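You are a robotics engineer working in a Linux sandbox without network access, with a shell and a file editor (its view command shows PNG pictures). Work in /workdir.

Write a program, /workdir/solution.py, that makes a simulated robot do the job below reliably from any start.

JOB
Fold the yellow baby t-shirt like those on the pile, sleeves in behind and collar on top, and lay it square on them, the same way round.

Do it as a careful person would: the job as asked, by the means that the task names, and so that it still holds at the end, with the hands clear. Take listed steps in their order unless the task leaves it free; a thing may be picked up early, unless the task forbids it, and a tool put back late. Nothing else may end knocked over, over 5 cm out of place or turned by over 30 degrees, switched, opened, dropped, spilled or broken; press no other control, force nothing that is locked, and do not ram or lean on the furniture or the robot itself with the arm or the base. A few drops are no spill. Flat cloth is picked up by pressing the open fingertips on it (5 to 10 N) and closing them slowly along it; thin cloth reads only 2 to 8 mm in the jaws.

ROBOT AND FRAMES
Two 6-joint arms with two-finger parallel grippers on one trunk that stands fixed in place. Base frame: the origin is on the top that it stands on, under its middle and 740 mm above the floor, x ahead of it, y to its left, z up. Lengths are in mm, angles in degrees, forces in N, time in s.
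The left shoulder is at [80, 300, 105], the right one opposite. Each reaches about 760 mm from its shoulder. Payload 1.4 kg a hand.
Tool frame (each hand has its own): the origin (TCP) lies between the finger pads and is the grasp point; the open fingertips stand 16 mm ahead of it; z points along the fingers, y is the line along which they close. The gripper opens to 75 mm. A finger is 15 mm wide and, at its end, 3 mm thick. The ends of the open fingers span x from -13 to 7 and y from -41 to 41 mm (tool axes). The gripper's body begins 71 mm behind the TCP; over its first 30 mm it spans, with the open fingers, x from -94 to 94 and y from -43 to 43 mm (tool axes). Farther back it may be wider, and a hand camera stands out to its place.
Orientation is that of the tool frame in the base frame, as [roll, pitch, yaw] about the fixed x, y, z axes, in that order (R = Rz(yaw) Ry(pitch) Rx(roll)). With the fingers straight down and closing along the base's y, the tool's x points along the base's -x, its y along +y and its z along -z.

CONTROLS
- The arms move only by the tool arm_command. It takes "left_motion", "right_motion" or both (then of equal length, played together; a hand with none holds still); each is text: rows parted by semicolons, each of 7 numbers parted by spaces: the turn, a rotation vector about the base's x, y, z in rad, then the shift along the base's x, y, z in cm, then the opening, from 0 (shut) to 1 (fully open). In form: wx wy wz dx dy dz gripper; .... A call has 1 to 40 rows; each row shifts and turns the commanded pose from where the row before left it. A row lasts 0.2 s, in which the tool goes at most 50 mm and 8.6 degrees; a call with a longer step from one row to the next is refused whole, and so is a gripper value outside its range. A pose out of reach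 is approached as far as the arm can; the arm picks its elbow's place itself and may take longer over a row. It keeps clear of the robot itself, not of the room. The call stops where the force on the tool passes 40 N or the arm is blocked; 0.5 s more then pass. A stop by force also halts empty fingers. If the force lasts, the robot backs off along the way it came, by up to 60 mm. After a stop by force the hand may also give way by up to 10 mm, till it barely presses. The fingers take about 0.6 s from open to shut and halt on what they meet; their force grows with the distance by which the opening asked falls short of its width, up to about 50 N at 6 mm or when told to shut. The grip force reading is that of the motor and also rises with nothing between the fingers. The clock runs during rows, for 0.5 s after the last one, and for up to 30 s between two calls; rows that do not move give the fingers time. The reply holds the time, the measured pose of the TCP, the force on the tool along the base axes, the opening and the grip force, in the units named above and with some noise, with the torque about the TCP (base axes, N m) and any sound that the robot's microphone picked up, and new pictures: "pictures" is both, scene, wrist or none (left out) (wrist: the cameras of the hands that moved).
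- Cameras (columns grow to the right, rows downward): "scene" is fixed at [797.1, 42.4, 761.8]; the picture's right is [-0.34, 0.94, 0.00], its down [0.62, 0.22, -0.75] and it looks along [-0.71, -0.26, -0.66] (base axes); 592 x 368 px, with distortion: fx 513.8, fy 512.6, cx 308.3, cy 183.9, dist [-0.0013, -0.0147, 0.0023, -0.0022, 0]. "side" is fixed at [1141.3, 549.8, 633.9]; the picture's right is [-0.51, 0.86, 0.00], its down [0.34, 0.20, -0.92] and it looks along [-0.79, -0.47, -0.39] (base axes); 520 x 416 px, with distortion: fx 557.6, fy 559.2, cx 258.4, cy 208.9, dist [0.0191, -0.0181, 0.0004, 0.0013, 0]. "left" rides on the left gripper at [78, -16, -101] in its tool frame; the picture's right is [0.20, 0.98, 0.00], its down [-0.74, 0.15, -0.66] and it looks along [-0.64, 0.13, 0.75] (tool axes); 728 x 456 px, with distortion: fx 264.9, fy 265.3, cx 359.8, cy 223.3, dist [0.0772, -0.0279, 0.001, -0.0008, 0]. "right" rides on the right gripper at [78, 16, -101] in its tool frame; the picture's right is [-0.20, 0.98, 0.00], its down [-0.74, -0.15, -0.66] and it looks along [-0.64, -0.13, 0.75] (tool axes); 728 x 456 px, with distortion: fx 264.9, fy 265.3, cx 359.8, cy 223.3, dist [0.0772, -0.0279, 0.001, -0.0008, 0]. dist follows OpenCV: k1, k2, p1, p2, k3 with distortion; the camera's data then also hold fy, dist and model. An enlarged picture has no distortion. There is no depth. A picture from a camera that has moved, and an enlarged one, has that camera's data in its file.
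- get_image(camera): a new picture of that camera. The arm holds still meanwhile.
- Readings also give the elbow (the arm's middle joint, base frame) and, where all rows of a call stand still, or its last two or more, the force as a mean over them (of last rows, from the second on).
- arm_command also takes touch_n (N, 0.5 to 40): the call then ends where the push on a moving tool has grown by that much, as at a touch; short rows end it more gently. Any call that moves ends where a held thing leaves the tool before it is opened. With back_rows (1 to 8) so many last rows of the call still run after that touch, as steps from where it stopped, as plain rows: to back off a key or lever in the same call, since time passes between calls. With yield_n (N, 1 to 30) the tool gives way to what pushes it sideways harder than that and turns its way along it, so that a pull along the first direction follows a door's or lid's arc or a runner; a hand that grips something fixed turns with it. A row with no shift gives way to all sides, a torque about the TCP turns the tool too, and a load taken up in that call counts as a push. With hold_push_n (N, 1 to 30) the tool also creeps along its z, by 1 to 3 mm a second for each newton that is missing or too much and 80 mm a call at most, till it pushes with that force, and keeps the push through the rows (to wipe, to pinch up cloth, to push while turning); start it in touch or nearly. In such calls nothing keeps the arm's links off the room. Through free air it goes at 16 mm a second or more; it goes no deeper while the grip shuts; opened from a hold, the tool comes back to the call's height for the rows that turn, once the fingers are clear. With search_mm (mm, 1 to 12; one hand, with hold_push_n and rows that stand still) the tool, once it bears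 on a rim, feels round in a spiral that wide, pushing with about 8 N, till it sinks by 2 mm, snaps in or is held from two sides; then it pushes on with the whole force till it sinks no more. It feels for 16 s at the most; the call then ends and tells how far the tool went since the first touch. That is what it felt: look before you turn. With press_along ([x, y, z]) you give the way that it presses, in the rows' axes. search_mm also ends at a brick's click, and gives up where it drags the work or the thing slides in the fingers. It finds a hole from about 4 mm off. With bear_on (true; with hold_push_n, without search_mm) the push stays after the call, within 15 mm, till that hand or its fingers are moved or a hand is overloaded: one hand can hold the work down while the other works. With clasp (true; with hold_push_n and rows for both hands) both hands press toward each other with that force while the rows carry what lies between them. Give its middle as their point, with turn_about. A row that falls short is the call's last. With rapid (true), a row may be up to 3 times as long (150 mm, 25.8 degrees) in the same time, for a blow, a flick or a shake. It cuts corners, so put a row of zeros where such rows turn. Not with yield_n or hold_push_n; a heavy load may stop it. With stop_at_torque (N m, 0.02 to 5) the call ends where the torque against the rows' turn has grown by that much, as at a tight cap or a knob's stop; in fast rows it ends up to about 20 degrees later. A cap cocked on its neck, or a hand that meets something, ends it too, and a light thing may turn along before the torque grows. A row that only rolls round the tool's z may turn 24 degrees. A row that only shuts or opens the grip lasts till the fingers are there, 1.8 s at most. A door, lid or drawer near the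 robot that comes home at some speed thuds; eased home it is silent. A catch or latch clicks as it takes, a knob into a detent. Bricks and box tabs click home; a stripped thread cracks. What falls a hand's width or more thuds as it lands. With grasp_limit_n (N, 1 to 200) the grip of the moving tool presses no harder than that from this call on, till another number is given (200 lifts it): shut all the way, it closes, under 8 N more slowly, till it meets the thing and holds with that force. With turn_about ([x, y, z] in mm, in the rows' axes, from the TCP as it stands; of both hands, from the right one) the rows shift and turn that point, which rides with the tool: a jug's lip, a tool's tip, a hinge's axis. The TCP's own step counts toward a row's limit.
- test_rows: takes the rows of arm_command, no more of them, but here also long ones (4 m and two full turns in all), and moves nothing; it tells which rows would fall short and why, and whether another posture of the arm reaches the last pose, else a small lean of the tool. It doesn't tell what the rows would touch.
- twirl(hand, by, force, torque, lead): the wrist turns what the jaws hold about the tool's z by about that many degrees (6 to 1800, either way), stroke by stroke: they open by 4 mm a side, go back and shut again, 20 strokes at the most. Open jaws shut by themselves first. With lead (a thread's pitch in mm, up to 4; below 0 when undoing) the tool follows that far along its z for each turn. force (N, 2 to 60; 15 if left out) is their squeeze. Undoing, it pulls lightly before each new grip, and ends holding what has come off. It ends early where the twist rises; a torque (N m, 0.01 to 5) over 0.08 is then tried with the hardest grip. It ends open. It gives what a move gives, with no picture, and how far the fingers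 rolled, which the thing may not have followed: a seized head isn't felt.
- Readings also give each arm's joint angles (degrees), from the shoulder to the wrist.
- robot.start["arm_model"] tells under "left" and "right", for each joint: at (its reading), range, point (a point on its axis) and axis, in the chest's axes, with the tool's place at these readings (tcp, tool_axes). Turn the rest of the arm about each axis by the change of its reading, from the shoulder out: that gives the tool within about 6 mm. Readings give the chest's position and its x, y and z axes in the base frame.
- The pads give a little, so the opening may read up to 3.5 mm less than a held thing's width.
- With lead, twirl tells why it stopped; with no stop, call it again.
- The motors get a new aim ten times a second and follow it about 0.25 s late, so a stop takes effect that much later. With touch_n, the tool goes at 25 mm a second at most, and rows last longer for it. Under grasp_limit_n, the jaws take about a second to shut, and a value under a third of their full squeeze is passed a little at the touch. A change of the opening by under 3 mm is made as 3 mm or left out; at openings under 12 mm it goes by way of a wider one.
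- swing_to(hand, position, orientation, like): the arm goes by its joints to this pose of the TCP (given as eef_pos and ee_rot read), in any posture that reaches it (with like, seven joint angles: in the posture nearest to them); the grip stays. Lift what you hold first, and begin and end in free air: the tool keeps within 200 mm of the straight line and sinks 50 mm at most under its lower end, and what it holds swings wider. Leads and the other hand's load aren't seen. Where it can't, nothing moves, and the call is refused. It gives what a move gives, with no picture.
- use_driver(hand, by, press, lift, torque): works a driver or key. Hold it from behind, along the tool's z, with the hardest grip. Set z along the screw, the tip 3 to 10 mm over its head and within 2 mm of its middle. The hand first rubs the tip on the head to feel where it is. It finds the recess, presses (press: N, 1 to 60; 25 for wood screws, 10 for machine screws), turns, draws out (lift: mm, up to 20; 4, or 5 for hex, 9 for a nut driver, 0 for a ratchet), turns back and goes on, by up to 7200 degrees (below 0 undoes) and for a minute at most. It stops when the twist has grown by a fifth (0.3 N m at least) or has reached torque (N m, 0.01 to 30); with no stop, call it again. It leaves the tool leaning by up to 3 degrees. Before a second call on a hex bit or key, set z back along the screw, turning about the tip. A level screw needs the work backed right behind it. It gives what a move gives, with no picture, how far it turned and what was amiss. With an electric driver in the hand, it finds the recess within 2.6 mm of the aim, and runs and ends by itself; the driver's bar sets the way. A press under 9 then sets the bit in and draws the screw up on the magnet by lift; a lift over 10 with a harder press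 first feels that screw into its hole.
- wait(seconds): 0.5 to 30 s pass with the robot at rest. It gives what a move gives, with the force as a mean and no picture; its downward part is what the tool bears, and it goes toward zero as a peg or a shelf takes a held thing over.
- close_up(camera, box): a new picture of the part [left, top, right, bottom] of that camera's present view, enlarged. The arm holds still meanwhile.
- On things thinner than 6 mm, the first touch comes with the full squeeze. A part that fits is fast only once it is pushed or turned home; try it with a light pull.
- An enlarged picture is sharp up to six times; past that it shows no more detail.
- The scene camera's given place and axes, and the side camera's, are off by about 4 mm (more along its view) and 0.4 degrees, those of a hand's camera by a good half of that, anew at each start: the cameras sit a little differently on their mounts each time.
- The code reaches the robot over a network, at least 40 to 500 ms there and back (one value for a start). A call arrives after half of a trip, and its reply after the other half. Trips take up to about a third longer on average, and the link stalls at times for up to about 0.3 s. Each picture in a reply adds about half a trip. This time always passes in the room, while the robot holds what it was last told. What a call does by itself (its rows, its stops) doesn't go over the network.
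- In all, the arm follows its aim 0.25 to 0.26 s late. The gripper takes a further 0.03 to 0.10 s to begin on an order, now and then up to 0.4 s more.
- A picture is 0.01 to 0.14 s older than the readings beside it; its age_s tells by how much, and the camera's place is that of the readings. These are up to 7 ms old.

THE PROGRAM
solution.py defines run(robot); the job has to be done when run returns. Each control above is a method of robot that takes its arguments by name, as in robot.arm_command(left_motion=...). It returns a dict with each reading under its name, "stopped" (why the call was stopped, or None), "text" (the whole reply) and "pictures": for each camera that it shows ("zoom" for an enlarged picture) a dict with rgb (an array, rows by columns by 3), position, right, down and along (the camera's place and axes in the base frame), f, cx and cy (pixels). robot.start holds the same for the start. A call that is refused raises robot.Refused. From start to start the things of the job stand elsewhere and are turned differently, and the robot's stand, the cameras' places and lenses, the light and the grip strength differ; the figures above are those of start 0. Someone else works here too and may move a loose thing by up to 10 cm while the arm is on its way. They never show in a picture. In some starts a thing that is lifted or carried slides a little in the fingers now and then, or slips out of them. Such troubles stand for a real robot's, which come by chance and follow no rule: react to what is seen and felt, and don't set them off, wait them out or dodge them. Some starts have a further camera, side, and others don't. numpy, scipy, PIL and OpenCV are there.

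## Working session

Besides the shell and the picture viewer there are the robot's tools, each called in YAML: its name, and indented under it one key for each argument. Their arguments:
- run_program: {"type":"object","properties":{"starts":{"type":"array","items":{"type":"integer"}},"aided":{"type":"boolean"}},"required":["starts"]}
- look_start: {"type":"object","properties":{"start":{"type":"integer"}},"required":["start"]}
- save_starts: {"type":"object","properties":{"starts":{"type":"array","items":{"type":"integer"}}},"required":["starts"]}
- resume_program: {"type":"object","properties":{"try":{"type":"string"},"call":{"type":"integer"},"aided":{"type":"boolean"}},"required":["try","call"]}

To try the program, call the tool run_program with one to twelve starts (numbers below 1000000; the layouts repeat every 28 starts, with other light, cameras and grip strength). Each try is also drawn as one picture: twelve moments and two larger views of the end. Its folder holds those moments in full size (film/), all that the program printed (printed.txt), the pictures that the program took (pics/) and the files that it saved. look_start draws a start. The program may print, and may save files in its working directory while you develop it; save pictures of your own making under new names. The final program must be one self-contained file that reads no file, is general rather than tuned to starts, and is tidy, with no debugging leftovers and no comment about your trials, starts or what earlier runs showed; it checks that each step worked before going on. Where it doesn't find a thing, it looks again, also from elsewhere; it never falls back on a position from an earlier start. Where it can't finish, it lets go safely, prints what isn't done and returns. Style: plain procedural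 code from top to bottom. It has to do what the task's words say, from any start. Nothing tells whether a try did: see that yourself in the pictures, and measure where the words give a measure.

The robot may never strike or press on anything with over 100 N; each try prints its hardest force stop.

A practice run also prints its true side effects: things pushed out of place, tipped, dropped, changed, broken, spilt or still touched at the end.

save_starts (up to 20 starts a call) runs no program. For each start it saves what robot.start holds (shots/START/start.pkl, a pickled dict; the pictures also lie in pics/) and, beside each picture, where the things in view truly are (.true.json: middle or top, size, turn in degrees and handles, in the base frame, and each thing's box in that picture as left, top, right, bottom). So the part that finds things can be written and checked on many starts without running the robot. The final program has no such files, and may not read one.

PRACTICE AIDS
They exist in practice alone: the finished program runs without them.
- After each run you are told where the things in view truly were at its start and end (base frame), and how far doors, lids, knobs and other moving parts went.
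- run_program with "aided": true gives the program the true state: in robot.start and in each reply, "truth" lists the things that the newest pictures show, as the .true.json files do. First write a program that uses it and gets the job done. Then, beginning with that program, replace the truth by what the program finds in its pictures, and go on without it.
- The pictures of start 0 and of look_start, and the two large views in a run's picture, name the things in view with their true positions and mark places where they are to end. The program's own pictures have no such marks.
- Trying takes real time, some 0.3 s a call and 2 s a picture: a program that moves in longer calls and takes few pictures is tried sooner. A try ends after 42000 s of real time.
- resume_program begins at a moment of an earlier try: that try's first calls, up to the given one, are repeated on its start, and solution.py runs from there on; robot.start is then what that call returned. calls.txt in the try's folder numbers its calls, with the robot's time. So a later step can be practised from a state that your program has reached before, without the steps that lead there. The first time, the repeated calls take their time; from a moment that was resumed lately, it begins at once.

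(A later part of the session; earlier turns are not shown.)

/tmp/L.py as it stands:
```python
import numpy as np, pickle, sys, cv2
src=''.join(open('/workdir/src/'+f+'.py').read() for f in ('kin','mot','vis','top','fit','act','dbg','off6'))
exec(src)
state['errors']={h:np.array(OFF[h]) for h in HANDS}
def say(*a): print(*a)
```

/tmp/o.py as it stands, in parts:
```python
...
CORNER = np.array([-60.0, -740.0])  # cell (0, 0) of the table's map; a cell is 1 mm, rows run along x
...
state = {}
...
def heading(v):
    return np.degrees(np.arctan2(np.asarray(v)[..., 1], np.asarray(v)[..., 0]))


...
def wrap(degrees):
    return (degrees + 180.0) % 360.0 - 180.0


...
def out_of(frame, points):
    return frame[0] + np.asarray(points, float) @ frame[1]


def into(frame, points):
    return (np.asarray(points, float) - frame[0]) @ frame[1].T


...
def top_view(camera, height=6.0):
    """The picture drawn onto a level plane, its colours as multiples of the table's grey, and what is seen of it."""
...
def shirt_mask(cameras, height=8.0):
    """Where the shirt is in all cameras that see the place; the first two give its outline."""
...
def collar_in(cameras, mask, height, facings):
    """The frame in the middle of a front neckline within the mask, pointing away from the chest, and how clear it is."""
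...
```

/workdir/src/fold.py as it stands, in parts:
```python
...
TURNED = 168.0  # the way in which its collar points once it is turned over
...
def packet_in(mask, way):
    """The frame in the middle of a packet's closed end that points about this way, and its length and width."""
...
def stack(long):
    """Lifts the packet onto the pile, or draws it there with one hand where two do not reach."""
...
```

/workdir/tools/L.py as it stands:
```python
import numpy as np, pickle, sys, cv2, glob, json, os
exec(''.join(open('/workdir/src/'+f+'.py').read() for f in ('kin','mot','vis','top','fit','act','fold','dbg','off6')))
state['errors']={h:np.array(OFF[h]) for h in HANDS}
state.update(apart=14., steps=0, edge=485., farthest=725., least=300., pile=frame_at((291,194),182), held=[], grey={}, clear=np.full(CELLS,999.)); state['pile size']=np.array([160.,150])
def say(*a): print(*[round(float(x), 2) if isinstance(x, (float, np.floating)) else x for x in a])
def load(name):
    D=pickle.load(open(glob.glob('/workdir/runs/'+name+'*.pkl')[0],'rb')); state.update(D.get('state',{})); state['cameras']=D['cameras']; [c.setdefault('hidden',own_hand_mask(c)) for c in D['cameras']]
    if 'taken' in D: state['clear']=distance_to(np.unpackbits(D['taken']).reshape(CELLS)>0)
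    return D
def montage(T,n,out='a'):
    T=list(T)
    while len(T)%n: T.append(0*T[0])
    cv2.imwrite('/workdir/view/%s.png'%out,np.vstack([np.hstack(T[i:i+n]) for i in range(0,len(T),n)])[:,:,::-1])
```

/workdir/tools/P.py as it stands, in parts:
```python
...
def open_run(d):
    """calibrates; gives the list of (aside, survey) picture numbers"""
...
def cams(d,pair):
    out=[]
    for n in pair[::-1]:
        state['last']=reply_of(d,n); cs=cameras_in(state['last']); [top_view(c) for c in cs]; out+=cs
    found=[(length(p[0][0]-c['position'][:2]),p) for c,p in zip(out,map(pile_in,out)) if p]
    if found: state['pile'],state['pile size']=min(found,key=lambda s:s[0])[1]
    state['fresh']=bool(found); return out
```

```bash
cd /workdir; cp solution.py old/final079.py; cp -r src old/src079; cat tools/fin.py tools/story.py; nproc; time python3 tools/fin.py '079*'
```

```text
# fin.py RUNGLOB : the last state of clean runs
exec(open('/workdir/tools/P.py').read())
T=[]; k=1.7; H=130
for d in sorted(sum((glob.glob('/workdir/runs/'+a) for a in sys.argv[1:]),[])):
    out=[]; say=lambda *a: out.extend(a)
    pairs=open_run(d); n0=next(i for i,p in enumerate(pairs) if cams(d,p) and 'pile' in state); p0=state['pile']; cams(d,pairs[-2]); C=cams(d,pairs[-1]); out.clear()
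    m=shirt_mask(C,58.); mid=points_of(m).mean(0); packet,size=packet_in(m,heading(state['pile'][1][0])); F=faults_of(C,m,packet,size)
    c=min(C,key=lambda c:length(c['position'][:2]-mid)+(m&~top_view(c,65)[1]).sum()/10)
    im=np.clip(top_view(c,62)[0]*135,0,255).astype(np.uint8); dots=np.indices(CELLS).sum(0)%8<3
    pb=box(p0,(-84,94),(-81,81)); im[pb&~grown(pb,-1)&dots]=(0,0,255); im[m&~grown(m,-1)&dots]=(255,0,255)
    q=cell(p0[0]); im=np.pad(im,((H,H),(H,H),(0,0)))[q[0]:q[0]+2*H,q[1]:q[1]+2*H][::-1,::-1]
    im=cv2.resize(im,None,fx=k,fy=k,interpolation=cv2.INTER_CUBIC); fm=lambda a:' '.join('%d'%round(v) for v in a)
    cv2.putText(im,d[-3:],(3,18),0,0.7,(255,0,0),2); T.append(im)
    print(d[-3:],'first',n0,'steps',len(pairs),'size',size,'beyond',fm(out[1]),'| faults',fm(out[3]),'| pile moved',state['pile'][0]-p0[0],round(wrap(heading(state['pile'][1][0])-heading(p0[1][0]))))
montage(T,4,os.environ.get('O','a'))
# story.py RUN : every look of a clean run; saves pickles of the states with the shirt on the pile
exec(open('/workdir/tools/P.py').read())
for d in sorted(sum((glob.glob('/workdir/runs/'+a) for a in sys.argv[1:]),[])):
    out=[]; say=lambda *a: out.extend(a); T=[]
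    for i,p in enumerate(open_run(d)):
        C=cams(d,p); m=shirt_mask(C,8.); mid=points_of(m).mean(0)
        im=np.clip(merged(C)*125,0,255).astype(np.uint8); q=cell(mid); H=215
        im=cv2.resize(np.pad(im,((H,H),(H,H),(0,0)))[q[0]:q[0]+2*H,q[1]:q[1]+2*H][::-1,::-1],(184,184),interpolation=cv2.INTER_AREA); cv2.putText(im,str(i+1),(2,12),0,.45,(255,0,0),1); T.append(im)
        if 'pile' in state and floor_at(mid):
            m=shirt_mask(C,58.); packet,size=packet_in(m,heading(state['pile'][1][0])); out.clear(); faults_of(C,m,packet,size)
            print(d[-3:],i+1,p,'pile',state['pile'][0],round(heading(state['pile'][1][0])),'packet',round(heading(packet[1][0])),size,out[1],out[3])
            pickle.dump(dict(cameras=C,state={k:v for k,v in state.items() if k not in('last','cameras','clear')}),open(d+'/top%02d_end.pkl'%(i+1),'wb'))
    montage(T,10,'s'+d[-3:])
2
275 first 0 steps 39 size [171. 177.] beyond -2 -1 6 12 | faults 62 7 61 59 35 47 14 13 31 58 0 | pile moved [1. 0.] -5
287 first 0 steps 73 size [175. 162.] beyond 0 0 2 3 | faults 17 0 7 39 49 38 41 45 24 63 0 | pile moved [-16.  -4.] -11
294 first 0 steps 13 size [171. 156.] beyond 4 -9 -12 8 | faults 40 57 38 59 6 60 69 45 19 56 0 | pile moved [2. 1.] 1
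299 first 0 steps 24 size [179. 146.] beyond 1 2 2 -17 | faults 13 81 85 25 2 19 0 31 0 9 0 | pile moved [-1.  1.] -3
303 first 0 steps 13 size [185. 162.] beyond -1 9 9 -6 | faults 46 31 24 64 18 69 9 22 23 28 0 | pile moved [ 2. -0.] 0
315 first 0 steps 16 size [175. 161.] beyond 6 -2 8 -5 | faults 42 22 9 32 48 4 2 30 34 24 0 | pile moved [ 1. -0.] 0
322 first 0 steps 39 size [167. 154.] beyond -6 -3 -10 3 | faults 16 47 52 85 27 57 93 59 29 96 71 | pile moved [ 6. -0.] 2
327 first 0 steps 80 size [183. 171.] beyond 5 2 2 13 | faults 67 -10 49 76 62 103 40 31 40 196 0 | pile moved [-17.  -4.] -10
331 first 0 steps 14 size [178. 149.] beyond 10 -7 -10 -2 | faults 51 46 69 66 26 87 1 54 7 44 0 | pile moved [-0.  1.] 1
343 first 0 steps 40 size [170. 156.] beyond 3 -6 1 -3 | faults 14 28 31 36 53 12 24 111 37 29 0 | pile moved [-10.  -1.] -6
350 first 0 steps 14 size [170. 150.] beyond 1 -7 -8 -2 | faults 5 37 62 30 7 10 31 13 15 25 0 | pile moved [-0. -0.] 0
355 first 0 steps 14 size [178. 157.] beyond -1 5 4 -7 | faults 26 34 34 38 32 17 0 58 20 18 0 | pile moved [-1. -0.] 0
real	7m22.632s
user	7m11.587s
sys	0m9.644s
```

View /workdir/view/a.png

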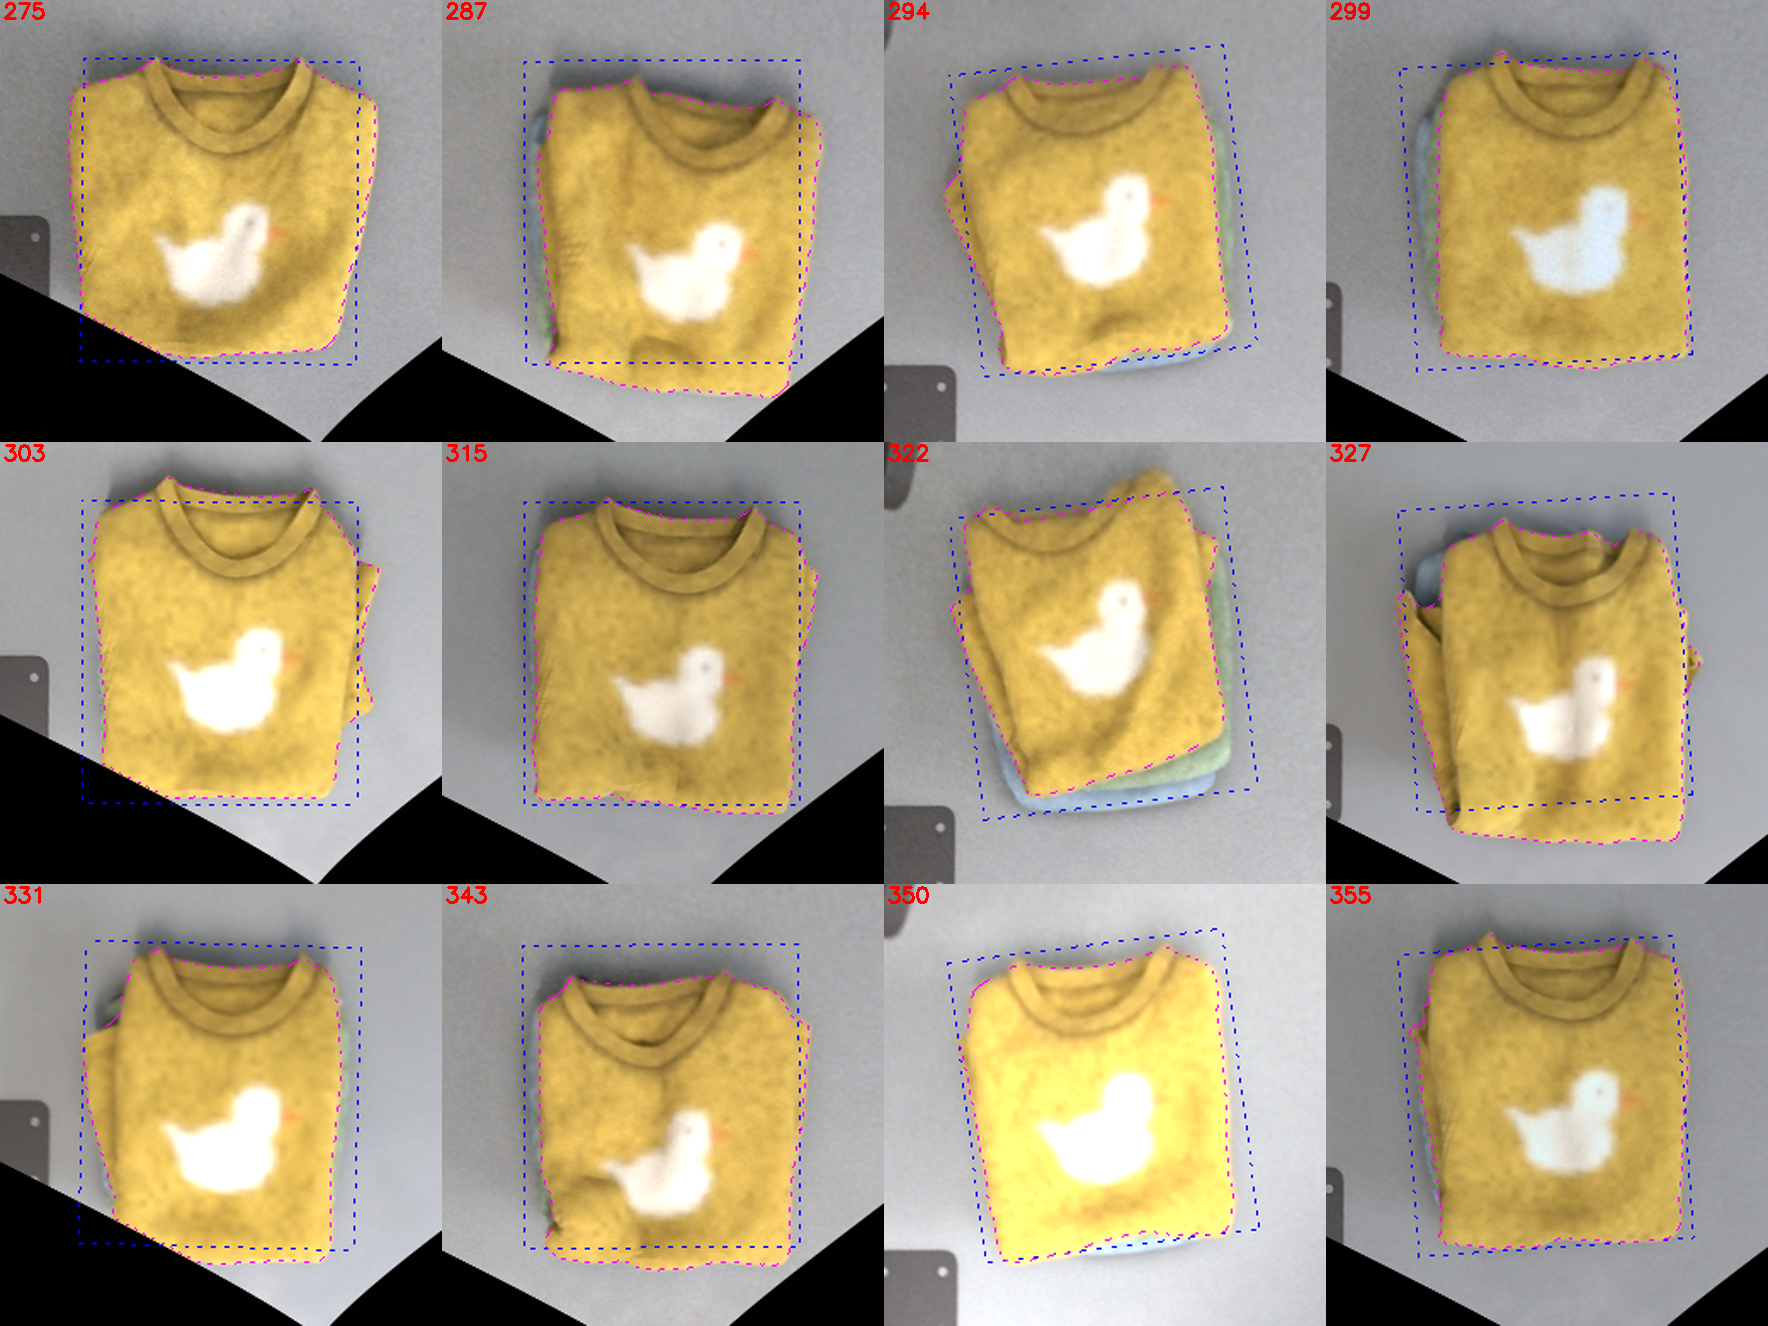

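```bash
cd /workdir; (python3 tools/story.py 079_start275 079_start287 079_start299 > /tmp/s1.txt &) ; time python3 tools/story.py 079_start322 079_start327 079_start343 > /tmp/s2.txt; sleep 5; cat /tmp/s1.txt /tmp/s2.txt
```

```text
275 25 (276, 277) pile [  97. -519.] -1 packet -9 [179. 163.] [ 0.  3.  5. -0.] [ 24.   2.   5.  68.  77.  98.  28. 120.  37. 144.   0.]
275 26 (278, 279) pile [  97. -519.] -1 packet -9 [179. 163.] [ 1.  3.  5. -0.] [ 27.   2.   9.  68.  80. 100.  29. 119.  40. 155.   0.]
275 39 (433, 434) pile [  98. -518.] -6 packet -2 [171. 177.] [-2. -1.  6. 12.] [62.  7. 61. 59. 35. 47. 14. 13. 31. 58.  0.]
287 14 (168, 169) pile [ 123. -558.] 1 packet 10 [177. 174.] [  8.   3. -11.  22.] [114.  52.  40.  60.  90.  49.  42.  88.  39.  69.   0.]
287 15 (170, 171) pile [ 123. -558.] 1 packet 10 [177. 174.] [  9.   1. -11.  21.] [110.  51.  37.  60.  92.  52.  47.  85.  40.  67.   0.]
287 16 (174, 175) pile [ 123. -558.] 1 packet 11 [177. 174.] [  8.   3. -11.  22.] [115.  54.  39.  60.  96.  53.  46.  87.  39.  70.   0.]
287 29 (314, 315) pile [ 115. -560.] 0 packet -5 [176. 160.] [-2.  4.  8. -7.] [ 42.  34.  15.  53.  48.  51.  23. 120.   7. 105.   0.]
287 30 (316, 317) pile [ 115. -560.] 0 packet -6 [176. 159.] [ 0.  2.  8. -8.] [ 43.  39.  18.  51.  54.  51.  27. 123.   6. 100.   0.]
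287 43 (452, 453) pile [ 117. -562.] -8 packet 3 [176. 149.] [  8.   6. -13.  11.] [ 57.  62.  54.  27. 109.   5.  47.  50.  12. 127.   0.]
287 44 (454, 455) pile [ 117. -562.] -8 packet 2 [176. 149.] [  9.   4. -13.  10.] [ 55.  60.  53.  28. 100.   3.  48.  51.  11. 126.   0.]
287 45 (457, 458) pile [ 117. -562.] -8 packet 3 [175. 149.] [  8.   6. -13.  11.] [ 58.  63.  54.  27. 115.   7.  49.  54.  10. 124.   0.]
287 58 (589, 590) pile [ 111. -563.] -8 packet 0 [174. 167.] [11. -4.  2. 12.] [ 65.  18.  47.  47.  85.  48.  34.  67.  25. 103.   0.]
287 59 (591, 592) pile [ 111. -563.] -8 packet 0 [174. 167.] [13. -6.  2. 12.] [ 68.  28.  44.  46.  79.  50.  27.  67.  24. 101.   0.]
287 73 (730, 731) pile [ 105. -563.] -11 packet -6 [175. 162.] [0. 0. 2. 3.] [17. -0.  7. 39. 49. 38. 41. 45. 24. 63.  0.]
299 11 (142, 143) pile [ 138. -539.] 4 packet -3 [177. 161.] [11. -3. 11. -7.] [ 56.  34.  26.  43.  73.  27.  21. 187.  10.  42.   0.]
299 12 (145, 146) pile [ 138. -539.] 4 packet -4 [177. 161.] [11. -4. 11. -8.] [ 59.  37.  25.  43.  75.  27.  23. 184.   8.  39.   0.]
299 13 (148, 149) pile [ 138. -539.] 4 packet -3 [177. 161.] [11. -3. 11. -8.] [ 57.  36.  25.  43.  73.  26.  19. 185.   7.  39.   0.]
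299 24 (270, 271) pile [ 135. -539.] 0 packet 1 [179. 146.] [  1.   2.   2. -17.] [13. 81. 85. 25.  2. 19. -0. 31.  0.  9.  0.]
322 25 (304, 305) pile [ 186. -504.] 7 packet 19 [162. 141.] [ -5.   2. -17.  15.] [ 77.  79.  27.  18. 126.  -1.  80. 117.  24.  58. 124.]
322 26 (306, 307) pile [ 186. -504.] 7 packet 19 [162. 141.] [ -3.  -4. -16.  13.] [ 69.  74.  42.  23. 121.  12.  85. 119.  23.  64. 124.]
322 27 (309, 311) pile [ 186. -504.] 7 packet 19 [162. 141.] [ -5.  -2. -17.  13.] [ 71.  82.  41.  25. 121.  18.  87. 123.  22.  58. 122.]
322 39 (433, 434) pile [ 192. -506.] 8 packet 11 [167. 154.] [ -6.  -3. -10.   3.] [16. 47. 52. 85. 27. 57. 93. 59. 29. 96. 71.]
327 19 (229, 230) pile [ 136. -539.] 3 packet 3 [182. 159.] [ 5. -0. -5.  4.] [ 29.  22.  21.  48.   4.  32.   5. 110.  22. 105.   0.]
327 20 (231, 232) pile [ 136. -539.] 3 packet 3 [181. 160.] [ 6. -0. -5.  5.] [ 30.  22.  18.  49.   5.  35.   5. 106.  24. 107.   0.]
327 21 (235, 236) pile [ 136. -539.] 3 packet 3 [181. 160.] [ 6. -0. -5.  5.] [ 29.  25.  20.  49.   2.  33.   5. 108.  22. 106.   0.]
327 35 (374, 375) pile [ 132. -542.] 0 packet -2 [176. 156.] [ 5. -5. -9.  4.] [ 24.  41.  40.  57.  13.  69.  38. 100.  22. 184.   0.]
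327 36 (376, 377) pile [ 132. -542.] 0 packet -2 [176. 156.] [ 6. -6. -8.  4.] [ 30.  37.  37.  57.  15.  71.  40. 103.  20. 183.   0.]
327 37 (379, 380) pile [ 132. -542.] 0 packet -2 [175. 156.] [ 4. -5. -9.  4.] [ 21.  41.  40.  57.  13.  70.  42. 100.  23. 181.   0.]
327 52 (533, 534) pile [ 124. -543.] -3 packet 2 [180. 160.] [11. -3. -8. 12.] [ 62.  39.  26.  59.  58.  81.  50.  71.  26. 135.   0.]
327 53 (535, 536) pile [ 124. -543.] -3 packet 2 [180. 160.] [11. -3. -8. 11.] [ 58.  36.  27.  58.  51.  83.  52.  73.  25. 133.   0.]
327 66 (662, 663) pile [ 124. -542.] -3 packet 2 [178. 166.] [ 8. -3. -0.  9.] [ 49.  15.  23.  61.  51.  88.  27.  92.  15. 179.   0.]
327 67 (664, 665) pile [ 124. -542.] -3 packet 2 [178. 166.] [ 9. -4. -0.  9.] [ 48.  21.  23.  61.  51.  88.  31.  97.  15. 177.   0.]
327 68 (667, 668) pile [ 124. -542.] -3 packet 1 [178. 167.] [ 8. -3. -0. 10.] [ 50.  16.  25.  60.  43.  91.  29.  93.  17. 178.   0.]
327 80 (783, 784) pile [ 118. -543.] -6 packet 0 [183. 171.] [ 5.  2.  2. 13.] [ 67. -10.  49.  76.  62. 103.  40.  31.  40. 196.   0.]
343 12 (154, 155) pile [ 123. -561.] 2 packet 22 [174. 165.] [ 13.  10. -14.  24.] [125.  65.  96.  65. 203.  55.  16.  84.  22.  89. 100.]
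343 13 (157, 158) pile [ 123. -561.] 2 packet 22 [174. 165.] [ 15.   9. -13.  24.] [125.  62.  97.  64. 201.  53.  13.  80.  19.  89.  96.]
343 26 (298, 299) pile [ 116. -560.] 0 packet 2 [178. 173.] [ 2. -0.  5.  9.] [ 47.   1.  44.  74.  14. 107.   5.  91.  16. 226.  75.]
343 27 (300, 301) pile [ 116. -560.] 0 packet 0 [177. 174.] [ 3. -2.  5.  9.] [ 46.   9.  43.  74.   1. 116.   5.  90.  15. 225.  75.]
343 40 (434, 435) pile [ 111. -561.] -6 packet -1 [170. 156.] [ 3. -6.  1. -3.] [ 14.  28.  31.  36.  53.  12.  24. 111.  37.  29.   0.]
real	2m34.666s
user	2m27.188s
sys	0m5.754s
```

```bash
cd /workdir; cat > tools/hl5.py <<'E'
# every haul of clean runs: strip, face-down packet, face-up packet, result
exec(open('/workdir/tools/P.py').read())
say=lambda *a:None
def crop(rgb,frame,t='',H=115,k=0.95):
    uv=np.stack(np.meshgrid(np.linspace(H,-H,218),np.linspace(H*.95,-H*.95,206),indexing='ij'),-1); q=(out_of(frame,uv)-CORNER).astype(np.float32)
    im=cv2.remap(np.clip(rgb*120,0,255).astype(np.uint8),q[...,1],q[...,0],cv2.INTER_LINEAR); im[::6,im.shape[1]//2]=(0,0,255); cv2.putText(im,t,(2,13),0,.5,(255,0,0),1)
    return im
R=[]
for a in sys.argv[1:]:
    r,ns=a.split(':'); d=glob.glob('/workdir/runs/*_start'+r)[-1]; P=open_run(d)
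    for n in map(int,ns.split(',')):
        S=cams(d,P[n-4]); ms=shirt_mask(S,9.); ps,ss=packet_in(ms,0.)
        B=cams(d,P[n-3]); mb=shirt_mask(B,18.); pb,sb=packet_in(mb,0.)
        C=cams(d,P[n-2]); pile=state['pile']; m=shirt_mask(C,18.); packet,size=packet_in(m,TURNED); col=collar_in(C,m,25.,heading(packet[1][0])+np.array([-15.,0,15]))[0]
        E=cams(d,P[n-1]); m2=shirt_mask(E,58.); p2,s2=packet_in(m2,heading(pile[1][0])); c2=collar_in(E,m2,65.,heading(p2[1][0])+np.array([-15.,0,15]))[0]
        print(r,n,'down',sb,'up',round(heading(packet[1][0])),size,'collar',into(packet,out_of(col,(-20,0)))[1].round(),'| turn',round(wrap(heading(p2[1][0])-heading(pile[1][0]))),'end',into(pile,p2[0]),s2,'collar',into(p2,out_of(c2,(-20,0)))[1].round(),'pushed',P[n-1][0]-P[n-2][1]>15)
        R.append(np.vstack([crop(top_view(S[0],12)[0],(out_of(ps,(162,0)),ps[1]),'%s %d'%(r,n),175),crop(top_view(B[0],22)[0],(out_of(pb,(85,0)),pb[1])),crop(top_view(C[0],22)[0],(out_of(packet,(85,0)),packet[1])),crop(top_view(E[3],62)[0],pile)]))
montage(R,9,os.environ.get('O','a'))
E
(O=b python3 tools/hl5.py 322:25,39 327:19,35,52,66,80 343:12,26,40 331:14 350:14 355:14 > /tmp/s1.txt &); python3 tools/hl5.py 275:25,39 287:14,29,43,58,73 299:11,24 294:13 303:13 315:16; sleep 8; cat /tmp/s1.txt
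```

```text
275 25 down [156. 135.] up 170 [162. 147.] collar -12.0 | turn -8 end [-81.  10.] [179. 163.] collar -14.0 pushed True
275 39 down [156. 154.] up 173 [161. 167.] collar -2.0 | turn 3 end [-81.  -4.] [171. 177.] collar -5.0 pushed True
287 14 down [160. 152.] up 168 [176. 173.] collar 15.0 | turn 9 end [-85.  -4.] [177. 174.] collar 6.0 pushed False
287 29 down [166. 139.] up 170 [180. 148.] collar -14.0 | turn -5 end [-82.   1.] [176. 160.] collar -18.0 pushed True
287 43 down [167. 144.] up 175 [188. 145.] collar -1.0 | turn 11 end [-81. -10.] [176. 149.] collar -2.0 pushed True
287 58 down [161. 145.] up 167 [173. 157.] collar -4.0 | turn 9 end [-84. -12.] [174. 167.] collar -10.0 pushed False
287 73 down [164. 143.] up 172 [182. 153.] collar -7.0 | turn 5 end [-83. -11.] [175. 162.] collar -13.0 pushed False
299 11 down [163. 147.] up 179 [187. 168.] collar -21.0 | turn -7 end [-84.   4.] [177. 161.] collar -25.0 pushed True
299 24 down [159. 144.] up 173 [171. 143.] collar -3.0 | turn 0 end [-85. -10.] [179. 146.] collar -7.0 pushed True
294 13 down [164. 130.] up 174 [173. 150.] collar -5.0 | turn 1 end [-85.   5.] [171. 156.] collar -7.0 pushed True
303 13 down [161. 142.] up 170 [173. 152.] collar -5.0 | turn 2 end [-81.  -8.] [185. 162.] collar -5.0 pushed True
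315 16 down [160. 157.] up 171 [171. 170.] collar 3.0 | turn -5 end [-83.   4.] [175. 161.] collar -1.0 pushed True
322 25 down [161. 137.] up 170 [164. 159.] collar 8.0 | turn 13 end [-69.  -1.] [162. 141.] collar -4.0 pushed True
322 39 down [169. 127.] up 166 [165. 152.] collar 13.0 | turn 3 end [-73.   3.] [167. 154.] collar 13.0 pushed True
327 19 down [160. 145.] up 175 [167. 163.] collar -15.0 | turn 0 end [-87.   2.] [182. 159.] collar -20.0 pushed True
327 35 down [161. 138.] up 171 [178. 140.] collar -3.0 | turn -1 end [-88.   5.] [176. 156.] collar -16.0 pushed False
327 52 down [159. 139.] up 170 [175. 153.] collar -16.0 | turn 6 end [-90.  -5.] [180. 160.] collar -18.0 pushed False
327 66 down [161. 133.] up 171 [174. 156.] collar -11.0 | turn 5 end [-89.  -9.] [178. 166.] collar -22.0 pushed False
327 80 down [166. 137.] up 172 [185. 155.] collar -5.0 | turn 6 end [-89.  -9.] [183. 171.] collar -10.0 pushed False
343 12 down [161. 139.] up 172 [162. 153.] collar -9.0 | turn 20 end [-82. -13.] [174. 165.] collar -21.0 pushed True
343 26 down [169. 132.] up 172 [177. 161.] collar -15.0 | turn 1 end [-81.  -7.] [178. 173.] collar -15.0 pushed True
343 40 down [158. 145.] up 178 [161. 156.] collar 16.0 | turn 5 end [-85. -11.] [170. 156.] collar 16.0 pushed False
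331 14 down [155. 130.] up 170 [176. 141.] collar -1.0 | turn -3 end [-94.   4.] [178. 149.] collar -3.0 pushed False
350 14 down [160. 150.] up 169 [174. 149.] collar 3.0 | turn -1 end [-78.   3.] [170. 150.] collar -1.0 pushed False
355 14 down [165. 136.] up 176 [177. 156.] collar -5.0 | turn -3 end [-79.  -1.] [178. 157.] collar -6.0 pushed True
```

View /workdir/view/a.png

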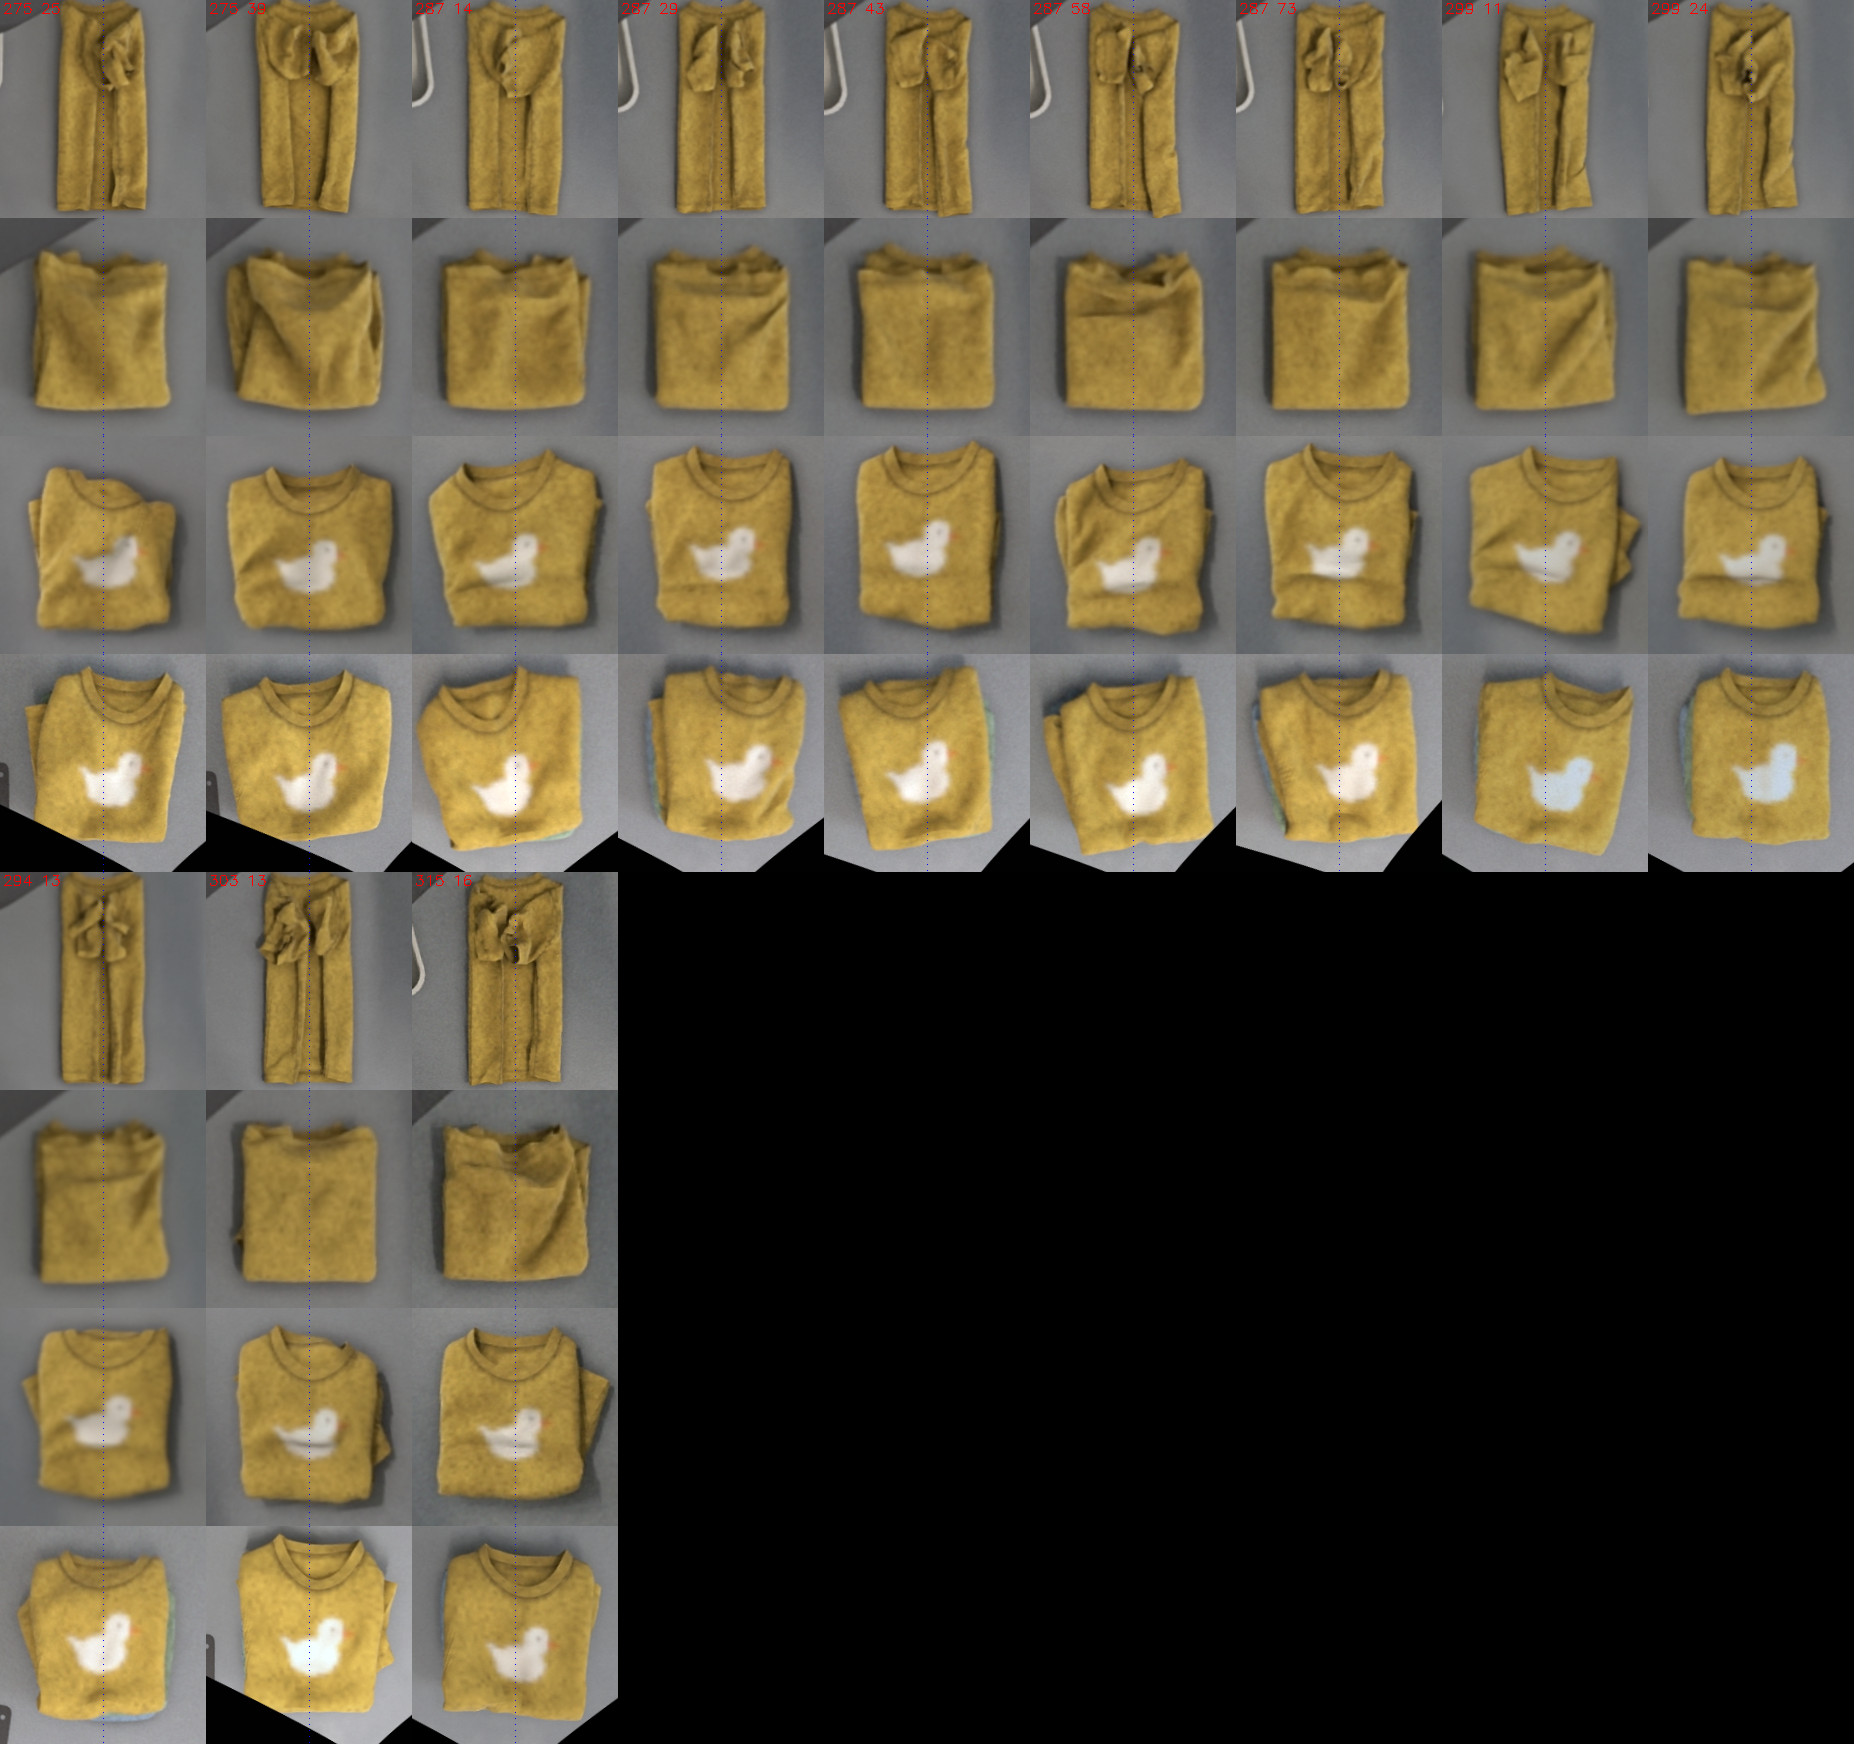

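View /workdir/view/b.png

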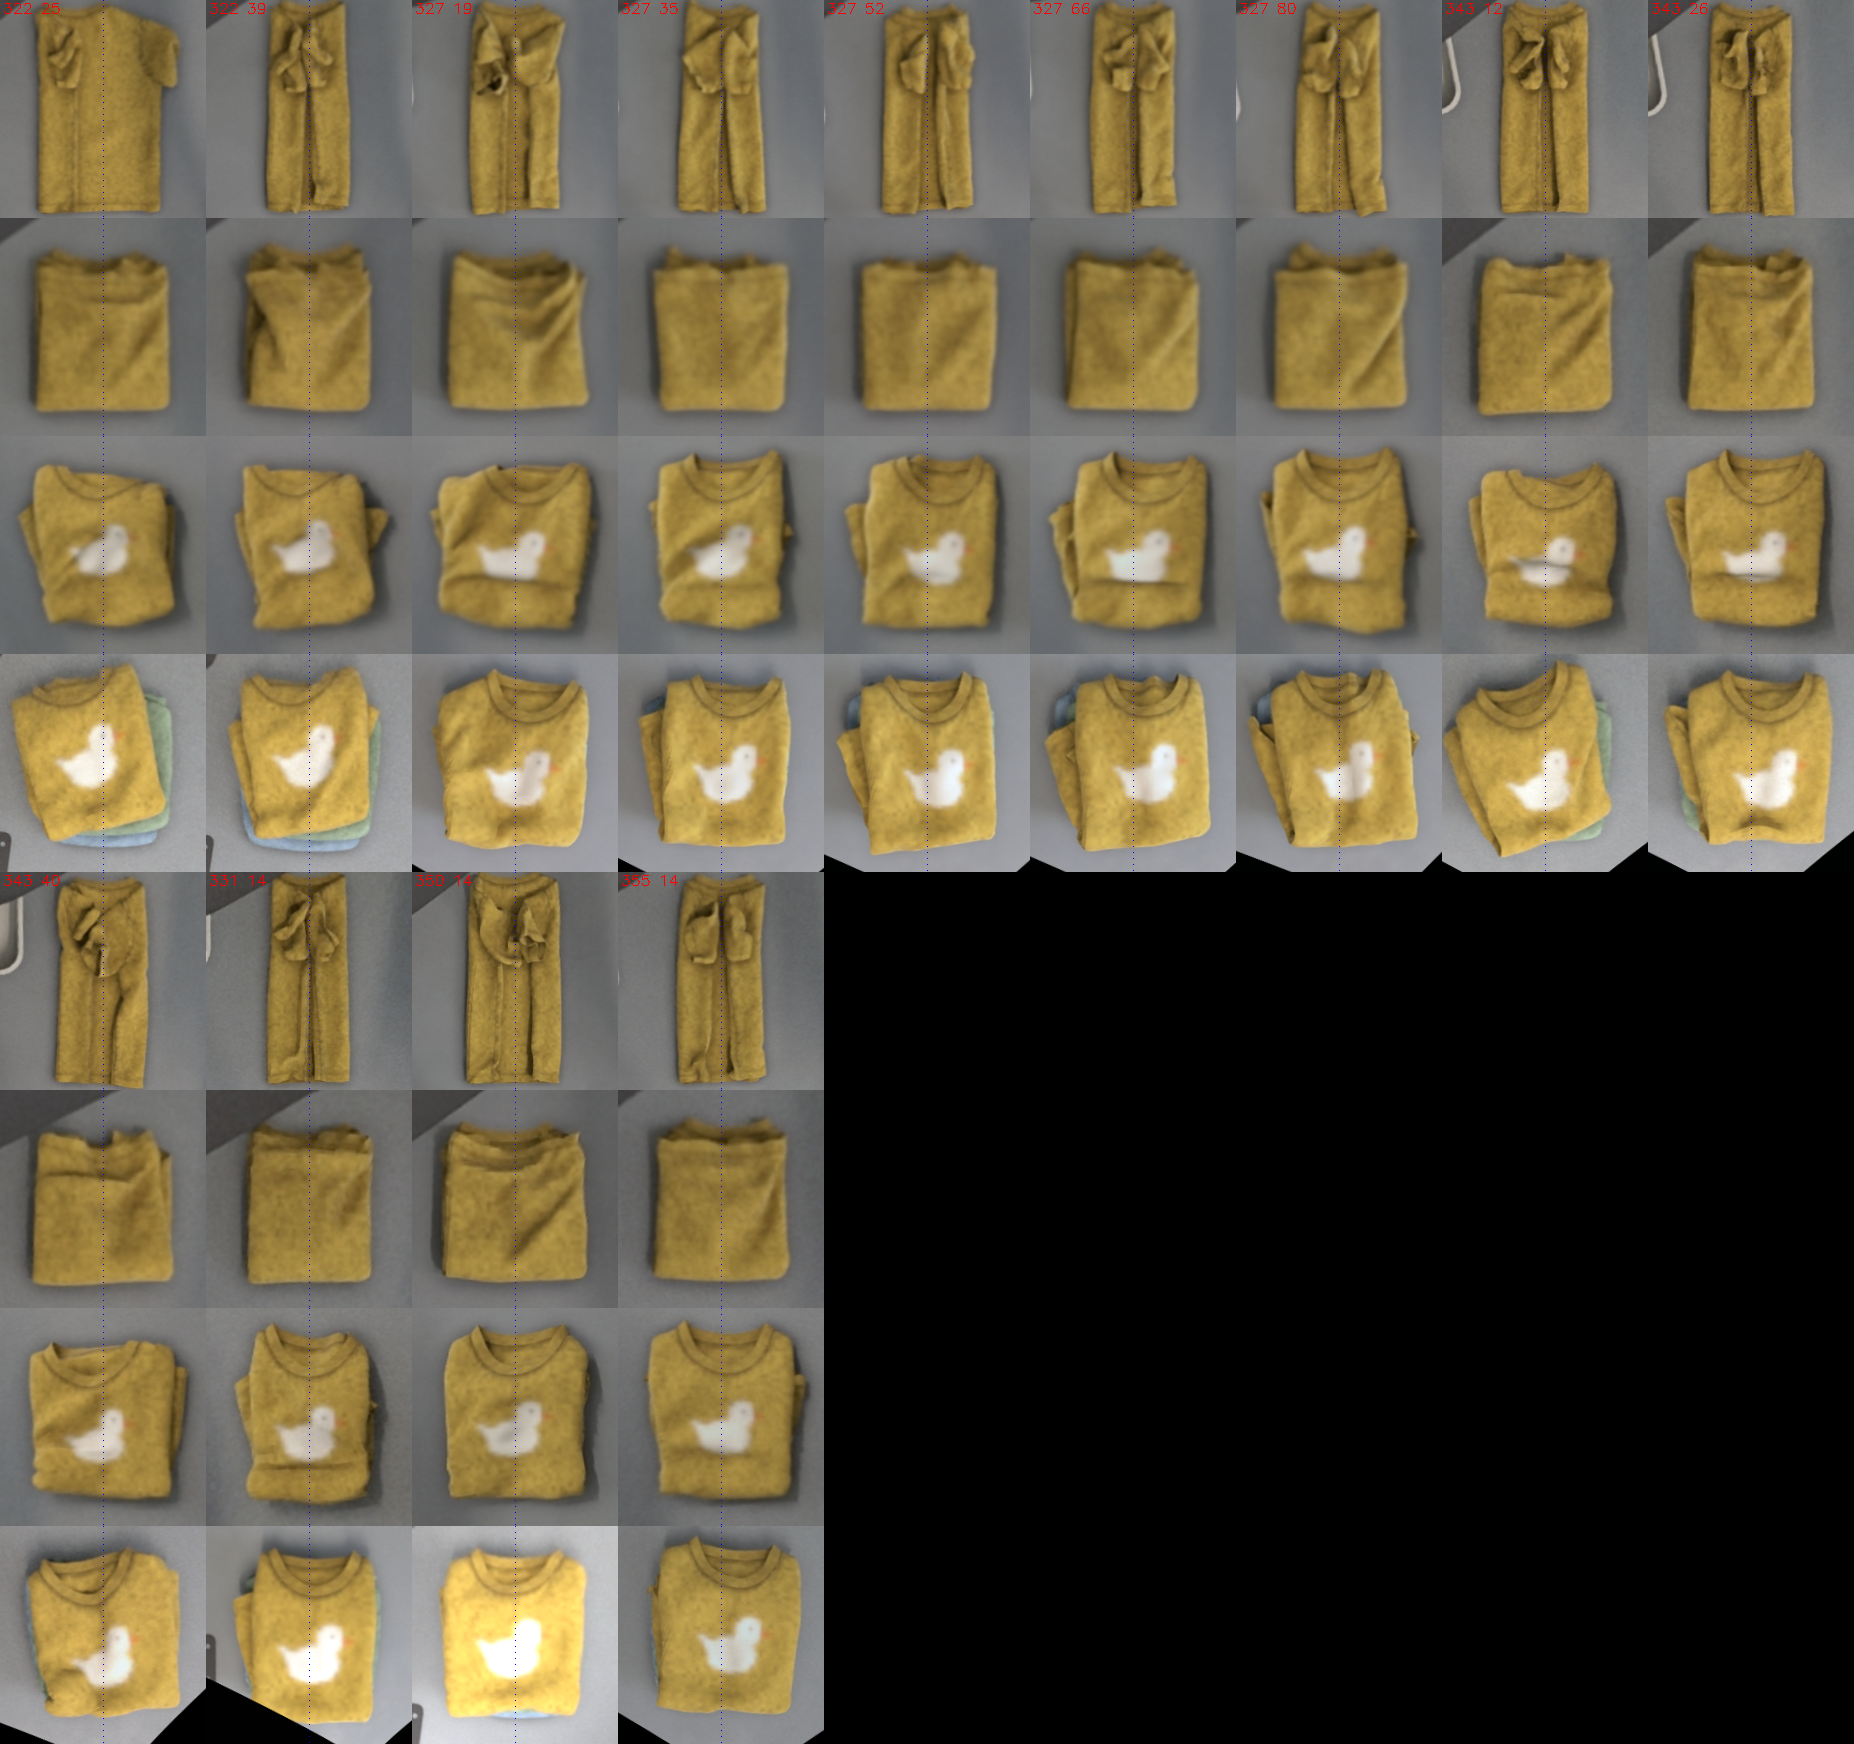

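```bash
cd /workdir; python3 - <<'E'
s=open('tools/hl5.py').read()
s=s.replace("    for n in map(int,ns.split(',')):\n","    for n in map(int,ns.split(',')):\n        n=n or len(P)\n")
open('tools/hl5.py','w').write(s)
E
python3 tools/hl5.py 263:0 264:0 265:0 267:0 268:0 269:0 270:0 272:0 273:0
```

```text
263 10 down [166. 127.] up 173 [179. 134.] collar -10.0 | turn 0 end [-75.  -5.] [178. 157.] collar -3.0 pushed False
264 22 down [160. 145.] up 170 [181. 165.] collar 9.0 | turn 1 end [-87.   2.] [184. 172.] collar 15.0 pushed False
265 67 down [167. 136.] up 177 [183. 164.] collar -12.0 | turn 1 end [-82.  -2.] [182. 164.] collar -7.0 pushed False
267 19 down [162. 134.] up 178 [179. 147.] collar 4.0 | turn 4 end [-78.   2.] [173. 154.] collar -8.0 pushed False
268 11 down [164. 134.] up 167 [172. 158.] collar -16.0 | turn -1 end [-76. -10.] [171. 158.] collar -10.0 pushed False
269 31 down [160. 143.] up 175 [173. 154.] collar 7.0 | turn 2 end [-84.   3.] [171. 163.] collar 10.0 pushed False
270 13 down [163. 156.] up 172 [171. 153.] collar 5.0 | turn 2 end [-76.   2.] [170. 162.] collar 9.0 pushed False
272 11 down [163. 148.] up 171 [178. 150.] collar 1.0 | turn 0 end [-78.   5.] [174. 166.] collar 0.0 pushed False
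273 12 down [165. 133.] up 171 [177. 145.] collar -8.0 | turn 2 end [-74. -11.] [178. 159.] collar -7.0 pushed False
```

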